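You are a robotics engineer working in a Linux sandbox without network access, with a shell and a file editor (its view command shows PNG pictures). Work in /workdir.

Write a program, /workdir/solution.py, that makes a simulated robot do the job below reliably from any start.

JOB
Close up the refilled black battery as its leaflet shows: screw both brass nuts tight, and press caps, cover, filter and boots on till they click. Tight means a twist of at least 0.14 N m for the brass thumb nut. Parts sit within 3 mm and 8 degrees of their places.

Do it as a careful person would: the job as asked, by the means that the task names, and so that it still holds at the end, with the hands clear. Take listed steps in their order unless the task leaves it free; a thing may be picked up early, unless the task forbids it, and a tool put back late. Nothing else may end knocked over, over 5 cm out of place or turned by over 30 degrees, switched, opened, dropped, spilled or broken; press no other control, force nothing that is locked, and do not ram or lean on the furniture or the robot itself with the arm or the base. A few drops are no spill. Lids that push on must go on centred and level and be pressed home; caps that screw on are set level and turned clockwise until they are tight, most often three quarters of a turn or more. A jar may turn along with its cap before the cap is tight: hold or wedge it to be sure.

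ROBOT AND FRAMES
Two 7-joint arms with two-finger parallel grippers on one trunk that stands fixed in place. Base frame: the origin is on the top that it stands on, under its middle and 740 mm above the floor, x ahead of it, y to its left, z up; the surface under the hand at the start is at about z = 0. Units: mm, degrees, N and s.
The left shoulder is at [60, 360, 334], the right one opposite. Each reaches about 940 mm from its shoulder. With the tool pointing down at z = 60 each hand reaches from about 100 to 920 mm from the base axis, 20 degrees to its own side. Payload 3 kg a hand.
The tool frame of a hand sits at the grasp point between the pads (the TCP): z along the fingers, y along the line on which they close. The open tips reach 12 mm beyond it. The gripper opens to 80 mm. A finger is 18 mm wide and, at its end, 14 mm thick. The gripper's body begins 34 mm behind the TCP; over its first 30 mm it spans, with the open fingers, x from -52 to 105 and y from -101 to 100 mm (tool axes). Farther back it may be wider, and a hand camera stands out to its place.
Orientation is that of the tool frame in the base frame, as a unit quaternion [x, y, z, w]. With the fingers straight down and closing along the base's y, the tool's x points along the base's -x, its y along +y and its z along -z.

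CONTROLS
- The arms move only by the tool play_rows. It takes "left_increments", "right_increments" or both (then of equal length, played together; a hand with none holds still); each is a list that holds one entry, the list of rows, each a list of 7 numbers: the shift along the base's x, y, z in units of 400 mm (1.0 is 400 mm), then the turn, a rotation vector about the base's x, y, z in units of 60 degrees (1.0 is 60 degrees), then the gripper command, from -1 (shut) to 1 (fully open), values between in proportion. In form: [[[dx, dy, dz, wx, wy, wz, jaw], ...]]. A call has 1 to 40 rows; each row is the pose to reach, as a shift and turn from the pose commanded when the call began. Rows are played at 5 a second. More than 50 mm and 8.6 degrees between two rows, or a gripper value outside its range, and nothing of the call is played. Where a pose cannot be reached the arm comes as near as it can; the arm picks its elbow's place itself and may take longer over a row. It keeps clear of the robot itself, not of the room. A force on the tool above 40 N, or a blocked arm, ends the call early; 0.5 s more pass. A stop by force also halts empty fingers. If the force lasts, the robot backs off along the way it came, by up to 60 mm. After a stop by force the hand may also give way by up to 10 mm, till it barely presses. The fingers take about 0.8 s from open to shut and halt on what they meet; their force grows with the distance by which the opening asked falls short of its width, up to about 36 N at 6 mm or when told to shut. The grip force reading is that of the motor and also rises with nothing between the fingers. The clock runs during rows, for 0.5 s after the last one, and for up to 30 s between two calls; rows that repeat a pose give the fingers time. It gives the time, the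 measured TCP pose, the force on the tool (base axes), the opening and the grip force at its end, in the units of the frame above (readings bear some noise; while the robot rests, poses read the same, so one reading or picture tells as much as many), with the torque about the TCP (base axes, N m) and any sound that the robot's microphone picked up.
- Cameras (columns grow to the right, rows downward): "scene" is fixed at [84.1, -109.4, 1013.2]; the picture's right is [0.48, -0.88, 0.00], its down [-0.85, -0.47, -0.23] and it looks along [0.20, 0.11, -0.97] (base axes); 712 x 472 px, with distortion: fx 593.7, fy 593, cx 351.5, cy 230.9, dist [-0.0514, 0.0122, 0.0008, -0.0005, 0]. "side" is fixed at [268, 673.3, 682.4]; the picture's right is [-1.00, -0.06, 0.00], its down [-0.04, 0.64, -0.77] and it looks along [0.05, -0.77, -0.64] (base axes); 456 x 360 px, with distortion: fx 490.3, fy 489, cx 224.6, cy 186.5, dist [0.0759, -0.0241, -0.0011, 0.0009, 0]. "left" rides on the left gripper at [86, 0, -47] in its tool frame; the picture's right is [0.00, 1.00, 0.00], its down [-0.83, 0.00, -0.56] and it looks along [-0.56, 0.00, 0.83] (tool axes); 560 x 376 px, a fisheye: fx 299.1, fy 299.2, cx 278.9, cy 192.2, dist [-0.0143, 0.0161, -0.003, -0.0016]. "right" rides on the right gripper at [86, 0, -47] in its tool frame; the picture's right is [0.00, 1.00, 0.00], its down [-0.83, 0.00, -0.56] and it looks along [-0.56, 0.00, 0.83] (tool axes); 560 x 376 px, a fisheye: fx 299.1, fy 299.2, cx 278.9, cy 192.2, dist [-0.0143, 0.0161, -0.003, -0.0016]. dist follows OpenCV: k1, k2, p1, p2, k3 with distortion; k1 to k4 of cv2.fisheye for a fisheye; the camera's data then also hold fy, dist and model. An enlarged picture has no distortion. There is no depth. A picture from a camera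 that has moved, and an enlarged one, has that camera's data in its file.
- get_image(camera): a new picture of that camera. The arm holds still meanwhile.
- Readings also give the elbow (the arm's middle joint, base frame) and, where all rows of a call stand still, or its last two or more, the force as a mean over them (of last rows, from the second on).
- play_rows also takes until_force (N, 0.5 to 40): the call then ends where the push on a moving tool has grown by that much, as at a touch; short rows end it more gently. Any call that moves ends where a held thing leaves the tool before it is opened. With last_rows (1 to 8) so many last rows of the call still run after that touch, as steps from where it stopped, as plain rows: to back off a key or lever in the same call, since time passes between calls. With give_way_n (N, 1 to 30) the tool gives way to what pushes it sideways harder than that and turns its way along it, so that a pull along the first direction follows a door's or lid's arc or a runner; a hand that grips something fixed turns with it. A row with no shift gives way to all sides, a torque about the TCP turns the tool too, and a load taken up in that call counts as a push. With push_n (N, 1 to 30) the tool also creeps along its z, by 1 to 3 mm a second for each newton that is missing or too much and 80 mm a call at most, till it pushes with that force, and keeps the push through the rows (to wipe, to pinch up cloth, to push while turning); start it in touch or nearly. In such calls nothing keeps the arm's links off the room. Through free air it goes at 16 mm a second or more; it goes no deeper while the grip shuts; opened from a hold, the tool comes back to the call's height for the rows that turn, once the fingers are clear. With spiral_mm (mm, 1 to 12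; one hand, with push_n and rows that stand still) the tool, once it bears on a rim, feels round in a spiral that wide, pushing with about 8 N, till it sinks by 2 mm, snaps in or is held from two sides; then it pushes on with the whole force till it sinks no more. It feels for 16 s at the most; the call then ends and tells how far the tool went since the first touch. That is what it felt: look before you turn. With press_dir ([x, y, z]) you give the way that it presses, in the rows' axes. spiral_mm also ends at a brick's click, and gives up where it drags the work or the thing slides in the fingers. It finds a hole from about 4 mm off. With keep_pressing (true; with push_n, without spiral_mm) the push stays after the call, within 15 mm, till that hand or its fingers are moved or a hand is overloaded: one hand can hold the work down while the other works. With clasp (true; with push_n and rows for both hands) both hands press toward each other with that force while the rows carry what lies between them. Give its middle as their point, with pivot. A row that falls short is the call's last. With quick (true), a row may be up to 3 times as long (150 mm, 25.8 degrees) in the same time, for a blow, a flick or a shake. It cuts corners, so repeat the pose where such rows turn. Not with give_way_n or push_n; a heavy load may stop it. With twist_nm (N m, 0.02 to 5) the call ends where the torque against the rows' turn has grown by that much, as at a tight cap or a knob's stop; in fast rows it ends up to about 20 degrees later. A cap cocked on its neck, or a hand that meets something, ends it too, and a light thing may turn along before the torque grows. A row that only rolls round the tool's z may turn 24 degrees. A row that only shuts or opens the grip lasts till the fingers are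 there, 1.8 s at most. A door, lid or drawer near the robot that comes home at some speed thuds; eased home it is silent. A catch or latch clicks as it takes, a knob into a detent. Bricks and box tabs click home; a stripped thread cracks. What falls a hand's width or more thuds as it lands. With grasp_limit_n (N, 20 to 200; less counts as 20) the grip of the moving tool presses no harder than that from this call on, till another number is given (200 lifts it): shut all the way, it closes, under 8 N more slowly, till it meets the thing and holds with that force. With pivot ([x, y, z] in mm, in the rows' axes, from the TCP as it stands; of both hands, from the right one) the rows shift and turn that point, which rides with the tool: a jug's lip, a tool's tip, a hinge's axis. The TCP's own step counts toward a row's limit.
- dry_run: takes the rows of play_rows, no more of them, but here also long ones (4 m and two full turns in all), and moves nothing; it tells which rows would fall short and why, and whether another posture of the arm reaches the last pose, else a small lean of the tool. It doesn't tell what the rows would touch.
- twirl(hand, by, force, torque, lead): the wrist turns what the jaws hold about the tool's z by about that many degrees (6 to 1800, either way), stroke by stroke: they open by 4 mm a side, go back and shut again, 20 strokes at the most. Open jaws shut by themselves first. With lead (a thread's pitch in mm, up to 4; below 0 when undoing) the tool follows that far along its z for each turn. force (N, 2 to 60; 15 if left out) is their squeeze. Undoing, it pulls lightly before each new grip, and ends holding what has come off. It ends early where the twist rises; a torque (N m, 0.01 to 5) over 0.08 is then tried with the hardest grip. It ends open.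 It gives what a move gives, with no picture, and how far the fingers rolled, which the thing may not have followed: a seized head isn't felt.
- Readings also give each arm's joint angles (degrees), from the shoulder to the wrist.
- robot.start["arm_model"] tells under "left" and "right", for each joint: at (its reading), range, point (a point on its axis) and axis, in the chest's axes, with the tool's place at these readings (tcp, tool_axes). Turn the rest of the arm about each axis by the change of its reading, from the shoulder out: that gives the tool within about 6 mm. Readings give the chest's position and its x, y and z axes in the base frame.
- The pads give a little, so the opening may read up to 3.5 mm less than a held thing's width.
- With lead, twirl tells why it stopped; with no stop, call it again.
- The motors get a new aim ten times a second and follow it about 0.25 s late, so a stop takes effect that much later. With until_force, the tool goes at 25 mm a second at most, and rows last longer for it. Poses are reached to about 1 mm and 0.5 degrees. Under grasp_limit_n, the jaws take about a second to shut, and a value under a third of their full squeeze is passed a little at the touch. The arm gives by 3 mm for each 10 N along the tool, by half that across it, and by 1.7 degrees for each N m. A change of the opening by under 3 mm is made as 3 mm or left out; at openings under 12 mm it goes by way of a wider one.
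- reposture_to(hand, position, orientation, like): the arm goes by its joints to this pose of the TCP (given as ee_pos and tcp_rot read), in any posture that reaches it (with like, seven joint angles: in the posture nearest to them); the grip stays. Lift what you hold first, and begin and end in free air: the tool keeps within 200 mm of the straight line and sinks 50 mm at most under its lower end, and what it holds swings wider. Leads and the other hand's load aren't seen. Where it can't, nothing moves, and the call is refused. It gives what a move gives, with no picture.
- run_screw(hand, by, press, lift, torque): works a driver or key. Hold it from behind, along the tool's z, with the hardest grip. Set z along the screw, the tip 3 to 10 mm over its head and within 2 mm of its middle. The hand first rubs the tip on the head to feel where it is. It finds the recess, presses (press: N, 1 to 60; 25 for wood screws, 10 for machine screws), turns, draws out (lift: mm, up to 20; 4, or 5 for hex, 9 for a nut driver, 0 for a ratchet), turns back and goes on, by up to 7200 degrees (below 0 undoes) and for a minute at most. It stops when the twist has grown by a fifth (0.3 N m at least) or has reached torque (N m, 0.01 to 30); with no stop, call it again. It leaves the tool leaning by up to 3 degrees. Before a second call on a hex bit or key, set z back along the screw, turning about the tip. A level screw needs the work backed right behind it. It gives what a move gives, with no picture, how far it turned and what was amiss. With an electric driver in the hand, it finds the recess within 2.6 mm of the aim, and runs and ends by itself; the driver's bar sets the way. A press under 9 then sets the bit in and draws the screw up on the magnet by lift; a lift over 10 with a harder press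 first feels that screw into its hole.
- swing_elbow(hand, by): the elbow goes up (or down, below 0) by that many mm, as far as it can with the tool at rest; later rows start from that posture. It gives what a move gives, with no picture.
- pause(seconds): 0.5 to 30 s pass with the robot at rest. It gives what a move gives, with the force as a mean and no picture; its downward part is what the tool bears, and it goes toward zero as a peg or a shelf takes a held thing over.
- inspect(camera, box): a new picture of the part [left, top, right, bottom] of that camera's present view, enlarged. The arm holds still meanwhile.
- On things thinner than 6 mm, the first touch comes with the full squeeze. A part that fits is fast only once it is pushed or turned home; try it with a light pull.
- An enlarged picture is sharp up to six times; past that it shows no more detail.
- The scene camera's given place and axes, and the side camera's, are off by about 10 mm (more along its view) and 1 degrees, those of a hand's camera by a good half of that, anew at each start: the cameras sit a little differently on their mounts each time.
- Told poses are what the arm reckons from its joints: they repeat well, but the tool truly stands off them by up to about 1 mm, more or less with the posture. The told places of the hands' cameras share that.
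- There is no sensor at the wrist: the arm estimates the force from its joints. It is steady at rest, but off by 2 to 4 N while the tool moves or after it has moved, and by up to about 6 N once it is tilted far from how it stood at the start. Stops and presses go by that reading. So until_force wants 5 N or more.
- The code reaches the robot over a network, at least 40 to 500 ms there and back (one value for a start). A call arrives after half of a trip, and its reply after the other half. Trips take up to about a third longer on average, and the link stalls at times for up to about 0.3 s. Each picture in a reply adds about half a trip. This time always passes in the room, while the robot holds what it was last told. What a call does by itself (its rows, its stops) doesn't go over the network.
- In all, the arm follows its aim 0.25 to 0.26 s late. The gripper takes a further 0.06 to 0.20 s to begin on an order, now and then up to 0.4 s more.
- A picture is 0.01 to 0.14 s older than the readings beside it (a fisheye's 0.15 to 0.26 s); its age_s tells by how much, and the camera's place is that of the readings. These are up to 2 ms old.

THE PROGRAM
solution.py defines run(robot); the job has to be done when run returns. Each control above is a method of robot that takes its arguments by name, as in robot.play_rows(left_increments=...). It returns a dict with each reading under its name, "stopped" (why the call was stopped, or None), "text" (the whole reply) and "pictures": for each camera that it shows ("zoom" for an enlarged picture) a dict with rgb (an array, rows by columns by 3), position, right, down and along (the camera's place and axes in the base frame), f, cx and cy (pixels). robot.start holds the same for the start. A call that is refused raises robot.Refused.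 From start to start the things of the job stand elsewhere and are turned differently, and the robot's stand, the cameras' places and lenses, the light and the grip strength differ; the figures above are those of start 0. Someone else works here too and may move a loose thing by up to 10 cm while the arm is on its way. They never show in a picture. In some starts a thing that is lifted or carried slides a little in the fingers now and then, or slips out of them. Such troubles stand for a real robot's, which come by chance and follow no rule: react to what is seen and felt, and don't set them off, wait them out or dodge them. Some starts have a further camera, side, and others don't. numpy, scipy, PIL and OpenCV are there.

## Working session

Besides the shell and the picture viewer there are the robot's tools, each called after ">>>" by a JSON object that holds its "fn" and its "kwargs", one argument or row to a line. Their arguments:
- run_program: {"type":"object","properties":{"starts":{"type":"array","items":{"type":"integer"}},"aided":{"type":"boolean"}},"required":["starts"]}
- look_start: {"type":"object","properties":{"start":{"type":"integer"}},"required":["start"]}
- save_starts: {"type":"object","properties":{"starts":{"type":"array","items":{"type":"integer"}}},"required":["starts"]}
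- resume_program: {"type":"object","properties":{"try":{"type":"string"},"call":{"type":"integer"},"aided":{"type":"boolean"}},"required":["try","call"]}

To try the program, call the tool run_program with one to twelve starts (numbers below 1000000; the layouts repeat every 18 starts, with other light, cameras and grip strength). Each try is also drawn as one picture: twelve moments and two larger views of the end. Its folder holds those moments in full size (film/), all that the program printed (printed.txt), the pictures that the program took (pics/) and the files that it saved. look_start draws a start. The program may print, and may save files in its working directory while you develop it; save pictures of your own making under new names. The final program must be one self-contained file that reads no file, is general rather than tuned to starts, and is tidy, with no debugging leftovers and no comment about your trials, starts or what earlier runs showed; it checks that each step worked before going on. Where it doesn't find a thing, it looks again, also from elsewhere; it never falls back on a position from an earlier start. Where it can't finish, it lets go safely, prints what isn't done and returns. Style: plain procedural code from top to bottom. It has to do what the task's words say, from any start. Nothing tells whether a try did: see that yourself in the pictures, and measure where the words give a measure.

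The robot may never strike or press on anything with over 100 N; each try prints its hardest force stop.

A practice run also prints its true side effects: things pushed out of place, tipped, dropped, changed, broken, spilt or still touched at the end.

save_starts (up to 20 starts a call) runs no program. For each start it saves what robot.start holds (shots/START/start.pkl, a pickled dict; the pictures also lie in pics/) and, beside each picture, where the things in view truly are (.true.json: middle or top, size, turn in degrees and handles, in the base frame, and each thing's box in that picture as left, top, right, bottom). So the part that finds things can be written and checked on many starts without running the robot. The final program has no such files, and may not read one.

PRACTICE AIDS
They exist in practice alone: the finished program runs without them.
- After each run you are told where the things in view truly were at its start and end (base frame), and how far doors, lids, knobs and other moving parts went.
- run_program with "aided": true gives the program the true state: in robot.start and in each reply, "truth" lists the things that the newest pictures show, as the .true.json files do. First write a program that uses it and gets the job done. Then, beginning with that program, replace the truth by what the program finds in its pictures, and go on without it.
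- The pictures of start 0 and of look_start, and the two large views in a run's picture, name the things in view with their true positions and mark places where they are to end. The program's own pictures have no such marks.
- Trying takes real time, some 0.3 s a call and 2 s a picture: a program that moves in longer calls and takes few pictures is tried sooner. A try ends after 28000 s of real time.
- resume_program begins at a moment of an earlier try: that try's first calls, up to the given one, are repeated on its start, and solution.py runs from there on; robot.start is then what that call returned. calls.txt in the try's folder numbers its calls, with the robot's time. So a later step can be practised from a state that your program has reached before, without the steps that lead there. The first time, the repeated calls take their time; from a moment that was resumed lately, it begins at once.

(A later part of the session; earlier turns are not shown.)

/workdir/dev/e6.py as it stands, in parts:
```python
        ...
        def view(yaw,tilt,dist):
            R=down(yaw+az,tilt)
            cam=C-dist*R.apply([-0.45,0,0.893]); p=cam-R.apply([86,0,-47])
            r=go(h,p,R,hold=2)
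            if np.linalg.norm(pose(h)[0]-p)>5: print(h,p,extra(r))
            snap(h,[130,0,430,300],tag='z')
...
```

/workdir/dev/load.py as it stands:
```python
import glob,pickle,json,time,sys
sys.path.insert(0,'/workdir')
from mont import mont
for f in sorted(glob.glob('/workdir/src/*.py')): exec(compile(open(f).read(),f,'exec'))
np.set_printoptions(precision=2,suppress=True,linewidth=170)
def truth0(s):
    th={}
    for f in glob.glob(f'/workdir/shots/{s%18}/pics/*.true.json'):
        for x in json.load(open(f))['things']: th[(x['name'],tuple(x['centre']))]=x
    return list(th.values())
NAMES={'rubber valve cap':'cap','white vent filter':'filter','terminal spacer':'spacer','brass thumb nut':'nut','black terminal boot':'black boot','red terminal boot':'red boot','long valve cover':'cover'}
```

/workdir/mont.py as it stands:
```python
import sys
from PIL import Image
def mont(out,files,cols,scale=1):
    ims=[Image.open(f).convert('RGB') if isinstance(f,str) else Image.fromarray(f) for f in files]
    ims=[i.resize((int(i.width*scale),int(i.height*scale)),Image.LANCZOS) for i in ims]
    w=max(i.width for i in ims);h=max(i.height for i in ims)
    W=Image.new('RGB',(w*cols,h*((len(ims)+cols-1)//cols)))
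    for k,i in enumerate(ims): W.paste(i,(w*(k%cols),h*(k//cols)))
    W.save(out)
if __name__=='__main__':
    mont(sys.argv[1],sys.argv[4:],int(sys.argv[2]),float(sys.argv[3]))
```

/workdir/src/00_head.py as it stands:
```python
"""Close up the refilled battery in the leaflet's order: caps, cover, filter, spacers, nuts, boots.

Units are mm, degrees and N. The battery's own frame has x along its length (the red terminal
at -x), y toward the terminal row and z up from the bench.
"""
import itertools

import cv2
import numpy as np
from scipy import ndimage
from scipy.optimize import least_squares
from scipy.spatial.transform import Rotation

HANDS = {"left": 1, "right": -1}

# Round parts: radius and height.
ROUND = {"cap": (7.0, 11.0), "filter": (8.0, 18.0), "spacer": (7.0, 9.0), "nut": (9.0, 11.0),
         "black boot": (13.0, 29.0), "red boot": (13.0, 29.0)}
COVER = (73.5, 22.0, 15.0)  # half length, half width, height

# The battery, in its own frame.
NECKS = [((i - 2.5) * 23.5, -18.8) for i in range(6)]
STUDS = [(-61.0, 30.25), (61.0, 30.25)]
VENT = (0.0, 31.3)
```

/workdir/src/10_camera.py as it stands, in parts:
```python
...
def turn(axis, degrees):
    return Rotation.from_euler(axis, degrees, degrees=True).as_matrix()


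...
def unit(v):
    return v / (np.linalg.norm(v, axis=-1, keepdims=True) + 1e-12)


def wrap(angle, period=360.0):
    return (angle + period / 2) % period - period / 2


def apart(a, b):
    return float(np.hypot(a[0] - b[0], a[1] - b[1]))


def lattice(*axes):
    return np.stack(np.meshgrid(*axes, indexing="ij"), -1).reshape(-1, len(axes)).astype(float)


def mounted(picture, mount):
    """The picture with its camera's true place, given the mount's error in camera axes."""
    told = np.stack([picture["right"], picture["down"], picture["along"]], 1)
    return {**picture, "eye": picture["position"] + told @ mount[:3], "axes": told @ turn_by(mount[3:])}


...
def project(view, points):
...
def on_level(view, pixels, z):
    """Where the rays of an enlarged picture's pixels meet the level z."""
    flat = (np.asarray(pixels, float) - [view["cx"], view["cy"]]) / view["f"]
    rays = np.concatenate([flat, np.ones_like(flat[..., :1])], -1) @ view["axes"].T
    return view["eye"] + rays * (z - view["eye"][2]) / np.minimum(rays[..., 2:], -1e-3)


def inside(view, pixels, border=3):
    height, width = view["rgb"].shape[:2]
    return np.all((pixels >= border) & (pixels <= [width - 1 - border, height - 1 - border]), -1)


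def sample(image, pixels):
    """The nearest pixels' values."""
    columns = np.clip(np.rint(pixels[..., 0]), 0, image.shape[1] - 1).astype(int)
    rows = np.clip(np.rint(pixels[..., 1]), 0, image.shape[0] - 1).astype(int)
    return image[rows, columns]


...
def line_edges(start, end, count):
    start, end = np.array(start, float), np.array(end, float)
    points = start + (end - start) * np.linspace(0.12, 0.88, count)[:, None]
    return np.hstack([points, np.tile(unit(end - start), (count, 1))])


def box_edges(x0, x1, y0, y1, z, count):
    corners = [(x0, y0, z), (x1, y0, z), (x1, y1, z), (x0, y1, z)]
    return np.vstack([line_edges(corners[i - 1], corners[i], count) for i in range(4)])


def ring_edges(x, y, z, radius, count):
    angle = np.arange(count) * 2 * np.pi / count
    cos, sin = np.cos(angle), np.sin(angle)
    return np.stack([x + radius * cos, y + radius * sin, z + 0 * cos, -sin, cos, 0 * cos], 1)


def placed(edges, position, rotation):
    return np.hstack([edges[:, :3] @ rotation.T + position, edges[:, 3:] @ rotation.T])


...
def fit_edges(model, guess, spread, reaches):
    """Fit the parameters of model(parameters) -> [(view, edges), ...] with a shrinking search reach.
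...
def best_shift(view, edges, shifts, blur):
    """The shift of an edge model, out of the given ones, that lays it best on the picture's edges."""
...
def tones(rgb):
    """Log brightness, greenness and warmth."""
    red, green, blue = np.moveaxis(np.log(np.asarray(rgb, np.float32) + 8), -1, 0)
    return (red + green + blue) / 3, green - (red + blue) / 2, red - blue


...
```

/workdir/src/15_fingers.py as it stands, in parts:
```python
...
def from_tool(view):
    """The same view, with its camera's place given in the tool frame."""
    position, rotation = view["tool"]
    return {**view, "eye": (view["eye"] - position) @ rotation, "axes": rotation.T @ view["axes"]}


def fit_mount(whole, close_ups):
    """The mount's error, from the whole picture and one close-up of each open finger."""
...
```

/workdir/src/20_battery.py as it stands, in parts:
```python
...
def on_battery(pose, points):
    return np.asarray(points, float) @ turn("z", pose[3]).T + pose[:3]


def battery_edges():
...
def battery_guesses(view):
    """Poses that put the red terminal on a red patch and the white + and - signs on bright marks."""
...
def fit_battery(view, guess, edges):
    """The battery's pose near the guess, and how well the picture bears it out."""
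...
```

```bash
cd /workdir; cat > src/25_parts.py <<'E'


# ---------------------------------------------------------------- seeing loose parts on the bench

def against_bench(view):
    """The picture's tones, less those of the green mat."""
    if "tones" not in view:
        tone = np.stack(tones(cv2.GaussianBlur(view["rgb"].astype(np.float32), (0, 0), 1.0)), -1)
        greenish = (tone[..., 1] > 0.04) & (tone[..., 1] < 0.2) & (np.abs(tone[..., 2]) < 0.4) & (tone[..., 0] > 3.9)
        mat = tone[greenish] if greenish.sum() > 200 else tone.reshape(-1, 3)
        mat = mat[mat[:, 0] >= np.percentile(mat[:, 0], 80) - 0.6]
        view["tones"] = tone - np.median(mat, 0)
    return view["tones"]


def large_patches(mask, pixels):
    _, labels, stats, _ = cv2.connectedComponentsWithStats(mask.astype(np.uint8), connectivity=4)
    return mask & (stats[:, cv2.CC_STAT_AREA] >= pixels)[labels]


def bench_mask(view):
    """The pixels that show the bare mat or its yellow lines."""
    if "bench" not in view:
        light, green, warm = np.moveaxis(against_bench(view), -1, 0)
        mat = (green > -0.036) & (green < 0.08) & (np.abs(warm) < 0.2) & (light > -0.62)
        yellow = (green > 0.1) & (warm > 0.45) & (light > -0.8)
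        _, labels, stats, _ = cv2.connectedComponentsWithStats(yellow.astype(np.uint8))
        length = np.hypot(stats[:, 2], stats[:, 3]) * view["eye"][2] / view["f"]
        stripe = yellow & (length > 60)[labels]
        fringe = ndimage.binary_dilation(stripe, iterations=3) & (green > 0) & (light > -0.62)
        view["bench"] = large_patches(ndimage.binary_opening(mat | stripe | fringe, iterations=2), 500)
    return view["bench"]


def cylinder_edges(view, foot, axis, radius, low, high, bevel=0.0):
    """What a camera sees of a cylinder: the rim that faces it, its flanks and the other rim's outline."""
    if (view["eye"] - foot) @ axis < (low + high) / 2:
        axis, low, high = -axis, -high, -low
    side = unit(np.cross(axis, view["eye"] - foot))
    front = np.cross(side, axis)
    graze = np.arccos(min(1.0, radius / max((view["eye"] - foot) @ front, 1e-6)))
    angle = np.linspace(-1, 1, 12) * max(graze, 1.0)
    cos, sin = np.cos(angle), np.sin(angle)
    edges = [ring_edges(0, 0, high - bevel / 2, radius - bevel / 2, 24),
             np.stack([radius * cos, radius * sin, low + 0 * cos, -sin, cos, 0 * cos], 1)]
    edges += [line_edges((radius * cos[end], radius * sin[end], low), (radius * cos[end], radius * sin[end], high), 4)
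              for end in (0, -1)]
    return placed(np.vstack(edges), foot, np.stack([front, side, axis], 1))


def part_edges(view, kind, foot, axis=UP):
    radius, height = ROUND[kind]
    edges = cylinder_edges(view, foot, axis, radius, STEM if kind == "filter" else 0.0, height, BEVEL[kind])
    if kind in BORE:
        edges = np.vstack([edges, cylinder_edges(view, foot, axis, BORE[kind], 0.0, height)[:24]])
    return edges


def kinds_of_colour(tone):
    light, green, warm = tone
    if green < -0.25 and warm > 0.4:
        return ["red boot"]
    if warm > 0.45:
        return ["nut"]
    return ["cap", "black boot"] * bool(light < -0.25) + ["spacer"] * bool(light > -0.9) + ["filter"] * bool(light > -0.3)


def top_matches(view, kind, foot):
    """Whether the top face has this kind's colour, and a bore only if the kind has one."""
    radius, height = ROUND[kind]

    def tone(distance):
        return np.median(sample(against_bench(view), project(view, foot + ring_edges(0, 0, height, distance, 16)[:, :3])), 0)

    face, middle = tone(0.76 * radius), tone(1.3)
    pierced = abs(middle[0] - face[0]) > 0.16
    return kind in kinds_of_colour(face) and pierced == (kind in BORE)


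def fit_standing(view, kind, near, search):
    """The foot of a part of this kind that stands upright near a place, and how well it fits."""
    foot = np.array([near[0], near[1], 0.0])
    step = max(search / 8, np.linalg.norm(view["eye"] - foot) / view["f"])
    span = np.arange(-search, search + 0.01, step)
    blur = max(1.0, 0.6 * step * view["f"] / np.linalg.norm(view["eye"] - foot))
    foot += best_shift(view, part_edges(view, kind, foot), lattice(span, span, [0]), blur)[0]
    edges = part_edges(view, kind, foot)
    last = max(1.6, 0.8 * view["f"] / np.linalg.norm(view["eye"] - foot))
    shift, score = fit_edges(lambda v: [(view, edges + [*v, 0, 0, 0, 0])], [0, 0], 5.0, (last + 1.5 * blur, last))
    return foot + [*shift, 0], score


def blobs(view):
    """Outlines of whatever lies wholly on the bench in an enlarged picture, each with its middle tone."""
    other = ndimage.binary_opening(~bench_mask(view), iterations=2).astype(np.uint8)
    for outline in cv2.findContours(other, cv2.RETR_LIST, cv2.CHAIN_APPROX_NONE)[0]:
        if len(outline) > 12 and inside(view, outline[:, 0], 3).all() and cv2.contourArea(outline, oriented=True) < 0:
            filled = cv2.drawContours(np.zeros_like(other), [outline], -1, 1, -1) > 0
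            yield outline[:, 0], np.median(against_bench(view)[filled], 0)


def find_round_parts(view):
    """Upright parts, and small things of no known upright shape (kind None), in an enlarged picture."""
    found = []
    for outline, tone in blobs(view):
        middle, sides, _ = cv2.minAreaRect(on_level(view, outline, 7)[:, :2].astype(np.float32))
        if min(sides) < 3.5 or max(sides) > 55:
            continue
        fits = []
        for kind, (radius, _) in ROUND.items():
            if (kind in BORE and min(sides) < 28) or (kind in kinds_of_colour(tone) and -5 < min(sides) - 2 * radius < 12):
                foot, score = fit_standing(view, kind, middle, 9.0)
                if score > 0.6 and top_matches(view, kind, foot):
                    fits.append({"kind": kind, "at": foot[:2], "score": score})
        if fits:
            found.append(max(fits, key=lambda fit: fit["score"]))
        elif min(sides) > 6:
            found.append({"kind": None, "at": np.array(middle), "score": 0.0, "size": max(sides), "tone": tone})
    return found


def cover_edges(view, foot, rotation):
    """The cover's top edges, and the lower edges of the walls that face the camera."""
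    length, width, height = COVER
    x, y, _ = (view["eye"] - foot) @ rotation
    facing = np.repeat([x < -length, y < -width, x > length, y > width], 14)
    return placed(np.vstack([box_edges(0.3 - length, length - 0.3, 0.3 - width, width - 0.3, height - 0.3, 14),
                             box_edges(-length, length, -width, width, 0.3, 14)[facing]]), foot, rotation)


def fit_cover(view, near, heading, level=0.0):
    foot = np.array([near[0], near[1], level])
    edges = cover_edges(view, foot, turn("z", heading))
    span = np.arange(-6, 6.1, 1.0)
    shift = best_shift(view, edges, lattice(span, span, [0]), 2.0)[0]
    edges = edges - [*foot, 0, 0, 0]
    values, score = fit_edges(lambda v: [(view, placed(edges, [v[0], v[1], level], turn("z", v[2])))],
                              [*(foot + shift)[:2], 0], 5.0, (8, 5, 3, 2.5))
    return {"kind": "cover", "at": values[:2], "heading": heading + values[2], "score": score}


def find_cover(view):
    light, green, warm = np.moveaxis(against_bench(view), -1, 0)
    slate = ndimage.binary_opening((green < -0.05) & (warm < -0.03) & (light < 0.45), iterations=3)
    disc = cv2.getStructuringElement(cv2.MORPH_ELLIPSE, (int(15 * view["f"] / view["eye"][2]) * 2 + 1,) * 2)
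    slate = cv2.morphologyEx(slate.astype(np.uint8), cv2.MORPH_OPEN, disc)
    found = []
    for outline in cv2.findContours(slate, cv2.RETR_EXTERNAL, cv2.CHAIN_APPROX_SIMPLE)[0]:
        middle, sides, angle = cv2.minAreaRect(on_level(view, outline[:, 0], COVER[2])[:, :2].astype(np.float32))
        if 38 < min(sides) < 54 and 138 < max(sides) < 158:
            cover = fit_cover(view, middle, angle + 90 * (sides[1] > sides[0]))
            around = placed(box_edges(-83, 83, -32, 32, 0, 10), [*cover["at"], 0], turn("z", cover["heading"]))
            if cover["score"] > 0.6 and sample(bench_mask(view), project(view, around[:, :3])).mean() > 0.4:
                found.append(cover)
    return found
E
python3 - <<'E'
s=open('/workdir/src/00_head.py').read()
s=s.replace('COVER =','''BEVEL = {"cap": 1.0, "filter": 0.8, "spacer": 0.0, "nut": 0.8, "black boot": 1.5, "red boot": 1.5}
BORE = {"spacer": 3.6, "nut": 3.2}
STEM = 7.5  # length of the filter's stem
COVER =''').replace('HANDS = {"left": 1, "right": -1}','HANDS = {"left": 1, "right": -1}\nUP = np.array([0.0, 0.0, 1.0])')
open('/workdir/src/00_head.py','w').write(s)
E
cat > dev/c6.py <<'E'
from load import *
sc={};ims=[]
for s in range(12):
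    V=pickle.load(open(f'dev/views{s}.pkl','rb')); T=[t for t in truth0(s) if t['name'] in NAMES]
    hit=np.zeros(len(T),int); vis=hit.copy(); fp=[]; odd=[]; t0=time.time()
    for v in V:
        if v['tag']!='sz': continue
        F=find_round_parts(v)+find_cover(v); got=set()
        for f in F:
            i=int(np.argmin([apart(f['at'],t['centre']) for t in T])); d=apart(f['at'],T[i]['centre'])
            if d<6 and NAMES[T[i]['name']]==f['kind']: hit[i]+=1; got.add(i); sc.setdefault(f['kind'],[]).append((f['score'],d))
            elif f['kind']: fp.append((f['kind'],*f['at'].round().astype(int).tolist(),round(float(f['score']),2),int(d)))
            elif d>12: odd.append(tuple(f['at'].round().astype(int).tolist()))
        for i,t in enumerate(T):
            uv=project(v,t['centre'])
            if inside(v,uv,32) and 'cover' not in t['name']:
                vis[i]+=1
                if i not in got:
                    u,w=uv.astype(int); a=v['rgb'][w-30:w+30,u-30:u+30]; ims.append(np.hstack([a,a*bench_mask(v)[w-30:w+30,u-30:u+30,None]]))
    print(s,' '.join(f'{a}/{b}' for a,b in zip(hit,vis)),fp,'odd',[o for o in odd if abs(o[1])<450],round(time.time()-t0,1))
for k,x in sc.items(): print(k,np.percentile(x,[0,5,50,100],axis=0).T.ravel())
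mont('pics/m.png',ims,8,1.3)
E
python3 dev/c6.py
```

```text
0 3/2 5/5 4/4 4/4 4/4 5/4 3/4 2/3 4/0 5/4 6/6 5/4 4/4 1/3 [] odd [] 10.2
1 3/3 4/4 4/4 4/4 5/5 3/4 4/6 1/1 4/0 6/4 4/4 5/5 1/1 2/2 [] odd [] 8.3
2 4/4 7/5 4/5 3/3 5/5 1/1 5/4 4/4 3/0 2/2 5/4 3/3 3/3 2/2 [] odd [(670, -315)] 8.1
3 4/4 4/4 5/4 5/5 4/3 1/1 4/5 5/5 3/0 4/4 2/3 6/5 6/6 3/3 [] odd [] 8.4
4 6/5 4/4 4/4 5/4 5/5 6/5 3/3 5/2 2/0 5/4 5/5 4/4 3/3 5/5 [] odd [] 9.6
5 3/3 5/5 5/5 4/4 5/5 5/5 5/4 5/4 3/0 5/5 2/2 2/2 1/1 4/4 [] odd [(268, 223), (250, 247)] 8.9
6 4/4 5/5 5/4 4/3 5/5 6/4 3/4 3/3 2/0 4/3 5/5 3/3 4/4 5/5 [] odd [] 9.0
7 4/4 5/5 5/5 2/2 1/1 4/5 7/7 6/6 3/0 4/4 4/4 5/5 5/4 5/5 [] odd [] 9.0
8 5/4 2/2 6/5 1/0 0/0 3/3 4/4 3/2 1/0 2/2 3/2 5/6 4/4 3/4 [] odd [(246, -362), (239, -278)] 8.2
9 5/5 4/4 3/3 3/3 4/5 5/4 1/1 5/5 1/0 5/5 6/6 3/3 5/5 4/4 [('cap', 280, -807, 0.66, 721)] odd [] 8.7
10 5/5 4/4 5/5 5/5 4/5 4/4 5/4 1/1 3/0 3/3 3/3 5/5 3/3 4/3 [] odd [] 9.0
11 4/4 2/2 5/5 5/4 4/4 3/3 3/3 3/3 3/0 6/3 6/6 5/4 4/4 3/3 [] odd [] 8.2
cap [0.66 0.77 0.89 0.95 0.15 0.36 1.43 3.35]
nut [0.63 0.68 0.76 0.94 0.2  0.53 1.37 3.13]
cover [0.62 0.63 0.75 1.   0.46 0.6  1.28 4.1 ]
red boot [0.82 0.89 0.95 0.98 0.15 0.5  1.57 2.99]
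filter [0.7  0.75 0.82 1.   0.09 0.32 1.26 2.93]
spacer [0.68 0.81 0.94 1.   0.17 0.38 1.23 3.54]
black boot [0.82 0.84 0.93 0.98 0.09 0.25 1.61 2.98]
```

View /workdir/pics/m.png

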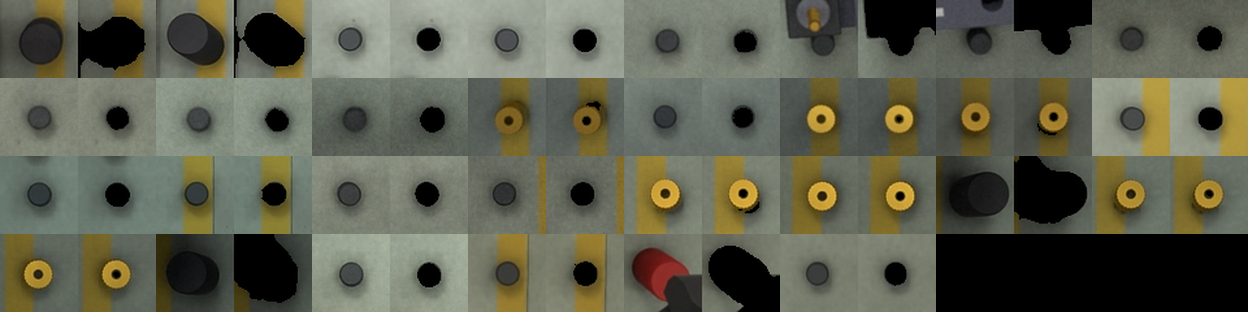

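```bash
cd /workdir; python3 - <<'E'
p='/workdir/src/25_parts.py'; s=open(p).read()
s=s.replace('''        view["bench"] = large_patches(ndimage.binary_opening(mat | stripe | fringe, iterations=2), 500)
''','''        bores = cv2.morphologyEx(light, cv2.MORPH_BLACKHAT, disc(5 * scale)) > 0.35
        bores &= cv2.erode(cv2.morphologyEx(yellow.astype(np.uint8), cv2.MORPH_CLOSE, disc(5 * scale)), disc(4 * scale)) > 0
        nuts = cv2.dilate(bores.astype(np.uint8), disc(6 * scale)) > 0
        view["bench"] = large_patches(ndimage.binary_opening((mat | stripe | fringe) & ~nuts, iterations=2), 500)
''').replace('''        length = np.hypot(stats[:, 2], stats[:, 3]) * view["eye"][2] / view["f"]
        stripe = yellow & (length > 60)[labels]
''','''        scale = view["f"] / view["eye"][2]
        stripe = yellow & (np.hypot(stats[:, 2], stats[:, 3]) > 60 * scale)[labels]
''').replace('''def large_patches''','''def disc(radius):
    return cv2.getStructuringElement(cv2.MORPH_ELLIPSE, (2 * round(radius) + 1,) * 2)


def large_patches''').replace('''    disc = cv2.getStructuringElement(cv2.MORPH_ELLIPSE, (int(15 * view["f"] / view["eye"][2]) * 2 + 1,) * 2)
''','').replace("cv2.MORPH_OPEN, disc)","cv2.MORPH_OPEN, disc(15 * view[\"f\"] / view[\"eye\"][2]))").replace('''    edges = [ring_edges(0, 0, high - bevel / 2, radius - bevel / 2, 24),
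             np.stack([radius * cos, radius * sin, low + 0 * cos, -sin, cos, 0 * cos], 1)]
''','''    near_arc = np.stack([radius * cos, radius * sin, 0 * cos, -sin, cos, 0 * cos], 1)
    edges = [ring_edges(0, 0, high, radius - bevel, 24), placed(near_arc, low * UP, np.eye(3))]
    if bevel and unit(view["eye"] - foot) @ axis > 0.77:
        edges.append(placed(near_arc, (high - bevel) * UP, turn("z", 180)))
''').replace('last = max(1.6, 0.8 *','last = max(2.4, 0.8 *')
open(p,'w').write(s)
p='/workdir/src/00_head.py'; s=open(p).read()
s+='''
# The leaflet's steps: the part, its place, the level of its foot when home, and the level at which it enters.
STEPS = ([("cap", neck, 80.0, 87.0) for neck in NECKS]
         + [("cover", (0.0, -18.8), 80.0, 83.0), ("filter", VENT, 94.0 - STEM, 94.0)]
         + [("spacer", stud, 93.5, 115.0) for stud in STUDS]
         + [("nut", stud, 102.5, 115.0) for stud in STUDS]
         + [("black boot", STUDS[1], 90.0, 113.5), ("red boot", STUDS[0], 90.0, 113.5)])

TIP = 11.8  # from the TCP to the finger tips
CAMERA = np.array([86.0, 0.0, -47.0])  # in the tool frame
GAZE = np.array([-0.56, 0.0, 0.83])


class Setback(Exception):
    """A step did not work out."""
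'''
open(p,'w').write(s)
p='/workdir/src/20_battery.py'; s=open(p).read()
s+='''

def battery_blocks(fitted):
    """The battery and the parts on it as upright blocks: x, y, half length, half width (0 if round), top."""
    blocks = [(0, 0, 75, 43.5, 80), (0, 31.5, 40, 12, 94)]
    for x, y in STUDS:
        blocks += [(x, y, 13.3, 13.3, 89.5), (x, y, 8.5, 0, 93.4), (x, y, 3, 0, 115)]
    for kind, (x, y), home, _ in fitted:
        length, width, height = COVER if kind == "cover" else (ROUND[kind][0], 0, ROUND[kind][1])
        blocks.append((x, y, length, width, home + height))
    return blocks + [(x, y, 4.5, 0, 87) for x, y in NECKS]


def open_battery_edges(view, pose, fitted):
    """The battery's edges that neither it nor the parts on it hide from this camera."""
    edges = battery_edges()
    eye = (view["eye"] - pose[:3]) @ turn("z", pose[3])
    rays = edges[:, None, :3] + unit(eye - edges[:, :3])[:, None] * np.arange(2.0, 70.0, 1.5)[:, None]
    hidden = np.zeros(rays.shape[:2], bool)
    for x, y, length, width, top in battery_blocks(fitted):
        dx, dy = np.abs(rays[..., 0] - x), np.abs(rays[..., 1] - y)
        hidden |= ((dx < length) & (dy < width) if width else np.hypot(dx, dy) < length + 0.7) & (rays[..., 2] < top)
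    return edges[~hidden.any(1)]
'''
open(p,'w').write(s)
E
cat > src/30_room.py <<'E'


# ---------------------------------------------------------------- room for the hand
# A stance is the tool's x, y, z, its heading and its tilt about the line on which the fingers close.
# At heading 0 and tilt 0 the fingers point down and the camera is on the robot's side of them.

MAP_CORNER, MAP_CELLS, CELL = np.array([-240.0, -800.0]), (520, 860), 2.0
UNSEEN = 280.0  # the height taken for whatever was never seen to be free
MARGINS = {18: 0.0, 10: 1.0, 5: 3.0, 2: 9.0}  # clearance: what it costs to have no more than that


def attitude(stance):
    return turn("z", stance[3]) @ turn("y", 180 + stance[4])


def shoulder(hand):
    return np.array([60.0, 360.0 * HANDS[hand], 334.0])


def bearing(hand, place):
    return float(np.degrees(np.arctan2(place[1] - shoulder(hand)[1], place[0] - shoulder(hand)[0])))


def wrist_heading(hand, place, heading):
    """The same heading, counted in the turn that the last joint can reach."""
    middle = bearing(hand, place) - 45 * HANDS[hand]
    return middle + wrap(heading - middle)


def wrist(hand, stance):
    axis = attitude(stance)[:, 2]
    knuckle = stance[:3] - 207 * axis
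    inward = shoulder(hand) + 300 * UP - knuckle
    return knuckle + 88 * unit(inward - (inward @ axis) * axis)


def strain(hand, stance):
    """How awkward a stance is for the arm: about 0 if easy, over 10 if hardly in reach."""
    reach = np.linalg.norm(wrist(hand, stance) - shoulder(hand))
    twist = abs(stance[3] - bearing(hand, stance) + 45 * HANDS[hand])
    return max(0, 290 - reach) / 15 + max(0, reach - 620) / 10 + twist / 150 + max(0, twist - 115) / 8


def box_points(xs, ys, zs, step=6.0):
    points = lattice(*(np.linspace(low, high, int(np.ceil((high - low) / step)) + 1) for low, high in (xs, ys, zs)))
    return points[np.any((points == points.min(0)) | (points == points.max(0)), 1)]


def body_points():
    """Points on the gripper's body, its camera and the last link, in the tool frame."""
    camera = box_points((-13, 13), (-22, 22), (-13, 13)) @ turn("y", -34).T + [88, 0, -66]
    strut = box_points((-32, 32), (-6, 6), (-6, 6)) @ turn("y", -20).T + [55, 0, -83]
    link = [ring_edges(0, 0, z, 46, 28)[:, :3] for z in range(-290, -100, 12)]
    return np.vstack([box_points((-24, 26), (-102, 102), (-106, -34), 7), box_points((-52, -28), (-18, 18), (-84, -45)),
                      box_points((-32, 32), (-102, 102), (-152, -106), 12), camera, strut, *link])


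BODY = body_points()
WRIST = 72 * unit(box_points((-1, 1), (-1, 1), (-1, 1), 0.4))


def finger_points(opening):
    one = np.vstack([box_points((-9, 9), (0, 14.3), (-6, TIP), 3.6), box_points((-11, 11), (8, 27), (-34, -16))])
    one = one + [0, opening / 2, 0]
    return np.vstack([one, one * [1, -1, 1]])


def hand_points(hand, stance, fingers):
    return np.vstack([np.vstack([fingers, BODY]) @ attitude(stance).T + stance[:3], WRIST + wrist(hand, stance)])


def map_cells(points):
    return (np.asarray(points, float)[..., 1::-1] - MAP_CORNER[::-1]) / CELL


def footprint(at, heading, length, width):
    """The map's cells under a block, or under a disc if its width is 0."""
    outline = (np.array([(-1, -1, 0), (1, -1, 0), (1, 1, 0), (-1, 1, 0)]) * [length, width, 0] if width
               else ring_edges(0, 0, 0, length, 16)[:, :3])
    cells = map_cells(outline @ turn("z", heading).T + [at[0], at[1], 0])
    return cv2.fillConvexPoly(np.zeros(MAP_CELLS, np.uint8), np.rint(16 * cells).astype(np.int32), 1, shift=4) > 0


def thing_block(thing):
    if thing["kind"] == "cover":
        return COVER
    radius, height = ROUND.get(thing["kind"]) or (thing["size"] / 2, min(thing["size"], 30))
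    return radius, 0, height


def carve(job, view):
    """Space through which a camera sees the bench is free."""
    bench = ndimage.binary_erosion(bench_mask(view))
    kept = []
    for points in np.array_split(job["unseen"], 1 + len(job["unseen"]) // 200000):
        pixels = project(view, points)
        kept.append(points[~(inside(view, pixels) & sample(bench, pixels))])
    job["unseen"], job["fixed"] = np.vstack(kept), None
    pixels = project(view, job["ground"])
    light, green, warm = sample(against_bench(view), pixels).T
    job["paper"] += np.where((light > -0.35) & (green < -0.036) & (np.abs(warm) < 0.25), 1, -0.5) * inside(view, pixels)


def fixed_heights(job):
    """The height of what stands on the bench, from the space not seen to be free."""
    if job["fixed"] is None:
        solid = np.zeros((MAP_CELLS[0] // 2, MAP_CELLS[1] // 2, int(UNSEEN / 10) + 1), bool)
        solid[tuple(((job["unseen"] - [*MAP_CORNER, 0]) // [2 * CELL, 2 * CELL, 10]).astype(int).T)] = True
        heights = 10.0 * np.argmin(solid, 2)
        heights *= large_patches(heights > 0, 12)
        # The leaflets at the back of the bench lean away from the robot.
        behind = np.cumprod(ndimage.maximum_filter1d(heights > 0, 3, axis=0)[::-1], 0)[::-1] > 0
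        depth = np.cumsum(behind, 0) * 2 * CELL
        front = behind & (depth < 70)
        leaflet = ndimage.uniform_filter1d((job["paper"].reshape(heights.shape) * front).sum(0), 50) > 0
        heights = np.where(behind & leaflet & (depth[-1] < 400), np.minimum(heights, 2.0 * depth), heights)
        job["fixed"] = np.kron(heights, np.ones((2, 2))).astype(np.float32)
    return job["fixed"]


def height_map(job, without=()):
    """Heights of everything on the bench except the given things."""
    heights = fixed_heights(job).copy()
    pose = job["battery"]
    blocks = [(thing["at"], thing.get("heading", 0), *thing_block(thing), not any(thing is other for other in without))
              for thing in job["things"]]
    if pose is not None:
        job["explained"] |= footprint(pose, pose[3], 85, 54)
        blocks += [(on_battery(pose, (x, y, 0)), pose[3], *size, True) for x, y, *size in battery_blocks(job["fitted"])]
    for thing in job["things"]:
        length, width, _ = thing_block(thing)
        job["explained"] |= footprint(thing["at"], thing.get("heading", 0), length + 9, width and width + 9) & bool(thing["kind"])
    heights[job["explained"]] = 0
    for at, heading, length, width, top, counted in blocks:
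        if counted:
            heights = np.maximum(heights, footprint(at, heading, length - 0.5, width and width - 0.5) * np.float32(top))
    return heights


def padded(heights, margin):
    grown = cv2.dilate(heights, disc(margin / CELL))
    return grown + (grown > 0) * np.float32(margin / 2)


def padded_maps(heights):
    return {margin: padded(heights, margin) for margin in MARGINS}


def overlap(heights, points):
    """How far the points would have to rise to be clear."""
    return float(np.max(sample(heights, map_cells(points)) - points[:, 2]))


def crowding(maps, hand, stance, fingers):
    """The cost of the hand's clearance in a stance; infinite if it has none."""
    points = hand_points(hand, stance, fingers)
    if points[len(fingers):, 2].min() < 8:
        return np.inf
    return next((cost for margin, cost in MARGINS.items() if overlap(maps[margin], points) <= 0), np.inf)
E
cat > src/40_move.py <<'E'


# ---------------------------------------------------------------- moving

def command(job, control, **arguments):
    reply = getattr(job["robot"], control)(**arguments)
    job["now"].update(reply)
    for line in reply["text"].splitlines():
        if line.startswith("heard:"):
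            job["heard"] += [sound.strip() for sound in line[6:].split(",")]
    return reply


def tool_pose(job, hand):
    return np.array(job["now"][hand + "_ee_pos"], float), Rotation.from_quat(job["now"][hand + "_tcp_rot"]).as_matrix()


def stance_of(job, hand):
    position, rotation = tool_pose(job, hand)
    heading = np.degrees(np.arctan2(-rotation[0, 1], rotation[1, 1]))
    by_joint = bearing(hand, position) + HANDS[hand] * job["now"][hand + "_joint angles"][6]
    tilt = np.degrees(np.arctan2(rotation[2, 0], -rotation[2, 2]))
    return np.array([*position, by_joint + wrap(heading - by_joint), tilt])


def raised(stance, by):
    return stance + [0, 0, by, 0, 0]


def at_level(stance, z):
    return raised(stance, z - stance[2])


def rows_for(job, hand, stances):
    position, rotation = tool_pose(job, hand)
    rows, before = [], np.zeros(3)
    for stance in stances:
        vector = Rotation.from_matrix(attitude(stance) @ rotation.T).as_rotvec(degrees=True)
        before = min((vector + laps * 360 * unit(vector) for laps in (0, -1, 1)), key=lambda v: np.linalg.norm(v - before))
        rows.append([*((stance[:3] - position) / 400).tolist(), *(before / 60).tolist(), job["jaw"][hand] / 40 - 1])
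    return rows


def play(job, hand, rows, **options):
    return command(job, "play_rows", **{hand + "_increments": [rows]}, **options)


def stand(job, hand, rows, **options):
    return play(job, hand, [[0.0] * 6 + [job["jaw"][hand] / 40 - 1]] * rows, **options)


def set_jaw(job, hand, opening, **options):
    job["jaw"][hand] = float(opening)
    stand(job, hand, 2, **options)
    return job["now"][hand + "_grip_width"]


def check_hold(job, hand):
    if job["held"] and job["held"]["hand"] == hand and job["now"][hand + "_grip_width"] < 3:
        kind, job["held"] = job["held"]["kind"], None
        job["lost near"] = tool_pose(job, hand)[0][:2]
        raise Setback(f"the {kind} slipped out of the fingers")


def follow(job, hand, stances, step=42.0, **options):
    """Move through the stances. Gives True if a touch that was asked for ended the move."""
    fine = [stance_of(job, hand)]
    for stance in stances:
        change = stance - fine[-1]
        count = int(np.ceil(max(np.linalg.norm(change[:3]) / step, np.linalg.norm(change[3:]) / 7.6, 1e-6)))
        fine += list(np.linspace(fine[-1], stance, count + 1)[1:])
    fine = fine[1:] + [fine[-1]]
    while fine:
        here = stance_of(job, hand)
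        if np.linalg.norm((fine[0] - here)[:3]) > 49 or np.linalg.norm(wrap((fine[0] - here)[3:])) > 8.4:
            raise Setback("the arm fell short on its way")
        some = list(itertools.takewhile(lambda stance: np.linalg.norm((stance - fine[0])[3:]) < 160, fine[:40]))
        fine = fine[len(some) - 1:] if len(some) < len(fine) else []
        stopped = play(job, hand, rows_for(job, hand, some), **options)["stopped"]
        check_hold(job, hand)
        if stopped and "until_force" in options:
            return True
        if stopped:
            raise Setback(stopped)
    if np.linalg.norm(stance_of(job, hand)[:3] - stances[-1][:3]) > 12:
        raise Setback("the arm fell short of its aim")
    return False


def in_reach(job, hand, stances):
    try:
        return "every row is in reach" in job["robot"].dry_run(**{hand + "_increments": [rows_for(job, hand, stances)]})["text"]
    except job["robot"].Refused:
        return False


def route(hand, start, end, heights, load):
    """Stances that lead up, round the shoulder and down again, with the hand and its load above the heights."""
    share = np.linspace(0, 1, 25)[:, None]
    path = start + (end - start) * share
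    ends = np.array([(np.radians(bearing(hand, stance)), apart(stance, shoulder(hand))) for stance in (start, end)])
    angle, radius = (ends[0] + (ends[1] - ends[0]) * share).T
    if min(apart(stance, shoulder(hand)) for stance in path) < min(340, radius.min() - 5):
        path[:, :2] = shoulder(hand)[:2] + radius[:, None] * np.stack([np.cos(angle), np.sin(angle)], 1)
    level = max(stance[2] + overlap(heights, hand_points(hand, stance, load)) for stance in path)
    path[:, 2] = np.maximum(path[:, 2], level + 8)
    return list(path[::6]) + [end]


def load_points(kind):
    """The fingers, from shut to open, with a part of this kind in them."""
    length, width, depth = (115, 23, 20) if kind == "cover" else (15, 14, 30) if kind else (9, 9, TIP)
    return np.vstack([finger_points(80), finger_points(40), box_points((-length, length), (-width, width), (0, depth), 12)])


def way_to(job, hand, stance):
    return route(hand, stance_of(job, hand), stance, padded(height_map(job), 20),
                 load_points(job["held"] and job["held"]["kind"]))


def rise(job, hand, level):
    here = stance_of(job, hand)
    if here[2] < level:
        follow(job, hand, [at_level(here, level)])


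def park(job, hand):
    """Take an arm up and out to its own side, into an easy posture."""
    side = HANDS[hand]
    rest = np.array([420.0, 520.0 * side, 560.0, 24.0 * side, 0.0])
    rise(job, hand, 330)
    way = way_to(job, hand, rest)
    if in_reach(job, hand, way):
        follow(job, hand, way)
    joints = job["now"][hand + "_joint angles"]
    if apart(stance_of(job, hand), rest) > 20 or max(abs(joints[2]), abs(joints[4])) > 45:
        command(job, "reposture_to", hand=hand, position=rest[:3].tolist(), like=[-24, -25, 0, 105, 0, 100, 0],
                orientation=Rotation.from_matrix(attitude(rest)).as_quat().tolist())
    job["out"].discard(hand)


def take_turn(job, hand):
    """Only one arm works over the bench at a time."""
    for other in job["out"] - {hand}:
        park(job, other)


def go_first_reachable(job, options, tries=14):
    """Of options (cost, hand, stances, ...), take the cheapest whose stances are in reach, and go to its first."""
    options = sorted((option for option in options if np.isfinite(option[0])), key=lambda option: option[0])
    failed = []
    while options and len(failed) < tries:
        def doubt(option):
            likeness = [np.linalg.norm((option[2][-1] - other[2][-1]) / [60, 60, 60, 30, 15])
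                        for other in failed if other[1] == option[1]]
            return option[0] + 2 * bool(job["out"] - {option[1]}) + 8 * np.sum(np.exp(-np.square(likeness)))

        option = options.pop(int(np.argmin([doubt(option) for option in options])))
        _, hand, stances, *_ = option
        take_turn(job, hand)
        way = way_to(job, hand, stances[0])
        if in_reach(job, hand, way + stances[1:]):
            job["out"].add(hand)
            follow(job, hand, way)
            return option
        failed.append(option)
    return None
E
cat > src/50_look.py <<'E'


# ---------------------------------------------------------------- looking

def look(job, hand, box=None):
    """A picture from a hand's camera: all of its view, or the given box enlarged."""
    if box is None:
        picture = job["robot"].get_image(camera=hand)["pictures"][hand]
    else:
        picture = job["robot"].inspect(camera=hand, box=[int(value) for value in box])["pictures"]["zoom"]
    return mounted({**picture, "tool": tool_pose(job, hand)}, job["mount"].get(hand, np.zeros(6)))


def look_at(job, hand, point, radius):
    """An enlarged picture of what lies within a radius of a point."""
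    lens = from_tool(mounted(job["lens"][hand], job["mount"].get(hand, np.zeros(6))))
    position, rotation = tool_pose(job, hand)
    local = (np.asarray(point, float) - position) @ rotation
    size = np.array(lens["rgb"].shape[1::-1])
    half = min(lens["f"] * np.arctan2(radius, np.linalg.norm(local - lens["eye"])), 0.42 * size[1])
    middle = np.clip(project(lens, local), half, size - half)
    return look(job, hand, [*(middle - half), *(middle + half)])


def calibrate(job, hand):
    """Learn how the hand's camera sits on its mount."""
    set_jaw(job, hand, 80)
    position, rotation = tool_pose(job, hand)
    close_ups = [look_at(job, hand, position + rotation @ (4, 48 * side, 0), 28) for side in (-1, 1)]
    mount, score = fit_mount(look(job, hand), close_ups)
    if score > 0.7:
        job["mount"][hand] = mount


def note_battery(job, view):
    """Update the battery's pose if this picture shows it."""
    known = [job["battery"]] if job["battery"] is not None else []
    for guess in itertools.chain(known, battery_guesses(view)):
        edges = open_battery_edges(view, guess, job["fitted"])
        pixels = project(view, on_battery(guess, edges[:, :3]))
        edges = edges[inside(view, pixels, 8) & ~sample(hand_shadow(job, view), pixels)]
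        if len(edges) >= 50:
            pose, score = fit_battery(view, guess, edges)
            if score > 0.55 and abs(pose[2]) < 8:
                job["battery"] = pose
                return True
    return False


def hand_shadow(job, view):
    """The pixels that the fingers and what they hold may hide."""
    shadow = np.zeros(view["rgb"].shape[:2], np.uint8)
    if job["held"]:
        length, width, height = thing_block(job["held"])
        width = width or length
        part = box_points((-length - 3, length + 3), (-width - 1, width + 1), (-height, 1), 200) + job["held"]["foot"]
        for points in (part, finger_points(2 * width + 3)):
            cv2.fillConvexPoly(shadow, cv2.convexHull(project(from_tool(view), points).astype(np.int32)), 1)
    return shadow > 0


def note_things(job, view):
    """Update the list of loose things from a picture taken from above."""
    def gone(thing):
        pixels = project(view, ring_edges(*thing["at"], 6, 4.5, 8)[:, :3])
        return inside(view, pixels, 8).all() and sample(bench_mask(view), pixels).mean() > 0.7

    things = [thing for thing in job["things"] if not gone(thing)]
    for found in find_round_parts(view) + find_cover(view):
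        found["score"] -= 0.3 * apart(found["at"], view["eye"]) / view["eye"][2]
        found["round"] = job["round"]
        same = [thing for thing in things if apart(thing["at"], found["at"]) < 12 or thing["kind"] == found["kind"] == "cover"]
        if all(thing["round"] < job["round"] or thing["score"] < found["score"] for thing in same):
            things = [thing for thing in things if not any(thing is other for other in same)] + [found]
    job["things"] = things


def look_down(job, place, height=480.0, hands=tuple(HANDS)):
    """Look at the bench around a place from above, and note what is there."""
    options = []
    for hand, swing, tilt in itertools.product(hands, (0, -40, 40, -80, 80), (34, 15, 50, 65)):
        stance = np.array([0, 0, 0, 0.6 * bearing(hand, place) + swing, tilt], float)
        stance[:3] = [place[0], place[1], 0] - attitude(stance) @ (CAMERA + height * GAZE)
        stance[:3] = min(stance[0], 520), np.clip(stance[1], -560, 680), max(stance[2], UNSEEN + 50)
        options.append((strain(hand, stance) + abs(tilt - 34) / 6 + abs(swing) / 40, hand, [stance]))
    chosen = go_first_reachable(job, options, 8)
    if chosen:
        hand = chosen[1]
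        if hand not in job["mount"]:
            calibrate(job, hand)
        if job["jaw"][hand] < 80 and not job["held"]:
            set_jaw(job, hand, 80)
        if hand in job["mount"]:
            view = look_at(job, hand, [place[0], place[1], 0], 0.4 * height)
            carve(job, look(job, hand))
            carve(job, view)
            note_battery(job, view)
            note_things(job, view)


def survey(job):
    """Look over the whole work place, each hand on its own side."""
    job["round"] += 1
    for hand in sorted(HANDS, key=lambda hand: hand not in job["out"]):
        for x, y in ((280, 290), (440, 300), (440, 70), (270, 60), (110, -150)):
            look_down(job, (x, y * HANDS[hand]), hands=[hand])


def loose(job, kind):
    """The parts of a kind that lie among this job's things, not at a neighbouring work place."""
    middle = np.median([thing["at"] for thing in job["things"] if thing["kind"]], 0) if job["middle"] is None else job["middle"]
    wanted = sum(step[0] == kind for step in STEPS if step not in job["fitted"])
    near = [thing for thing in job["things"] if thing["kind"] == kind and apart(thing["at"], middle) < 470]
    return sorted(near, key=lambda thing: apart(thing["at"], middle))[:wanted]


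def search(job, found):
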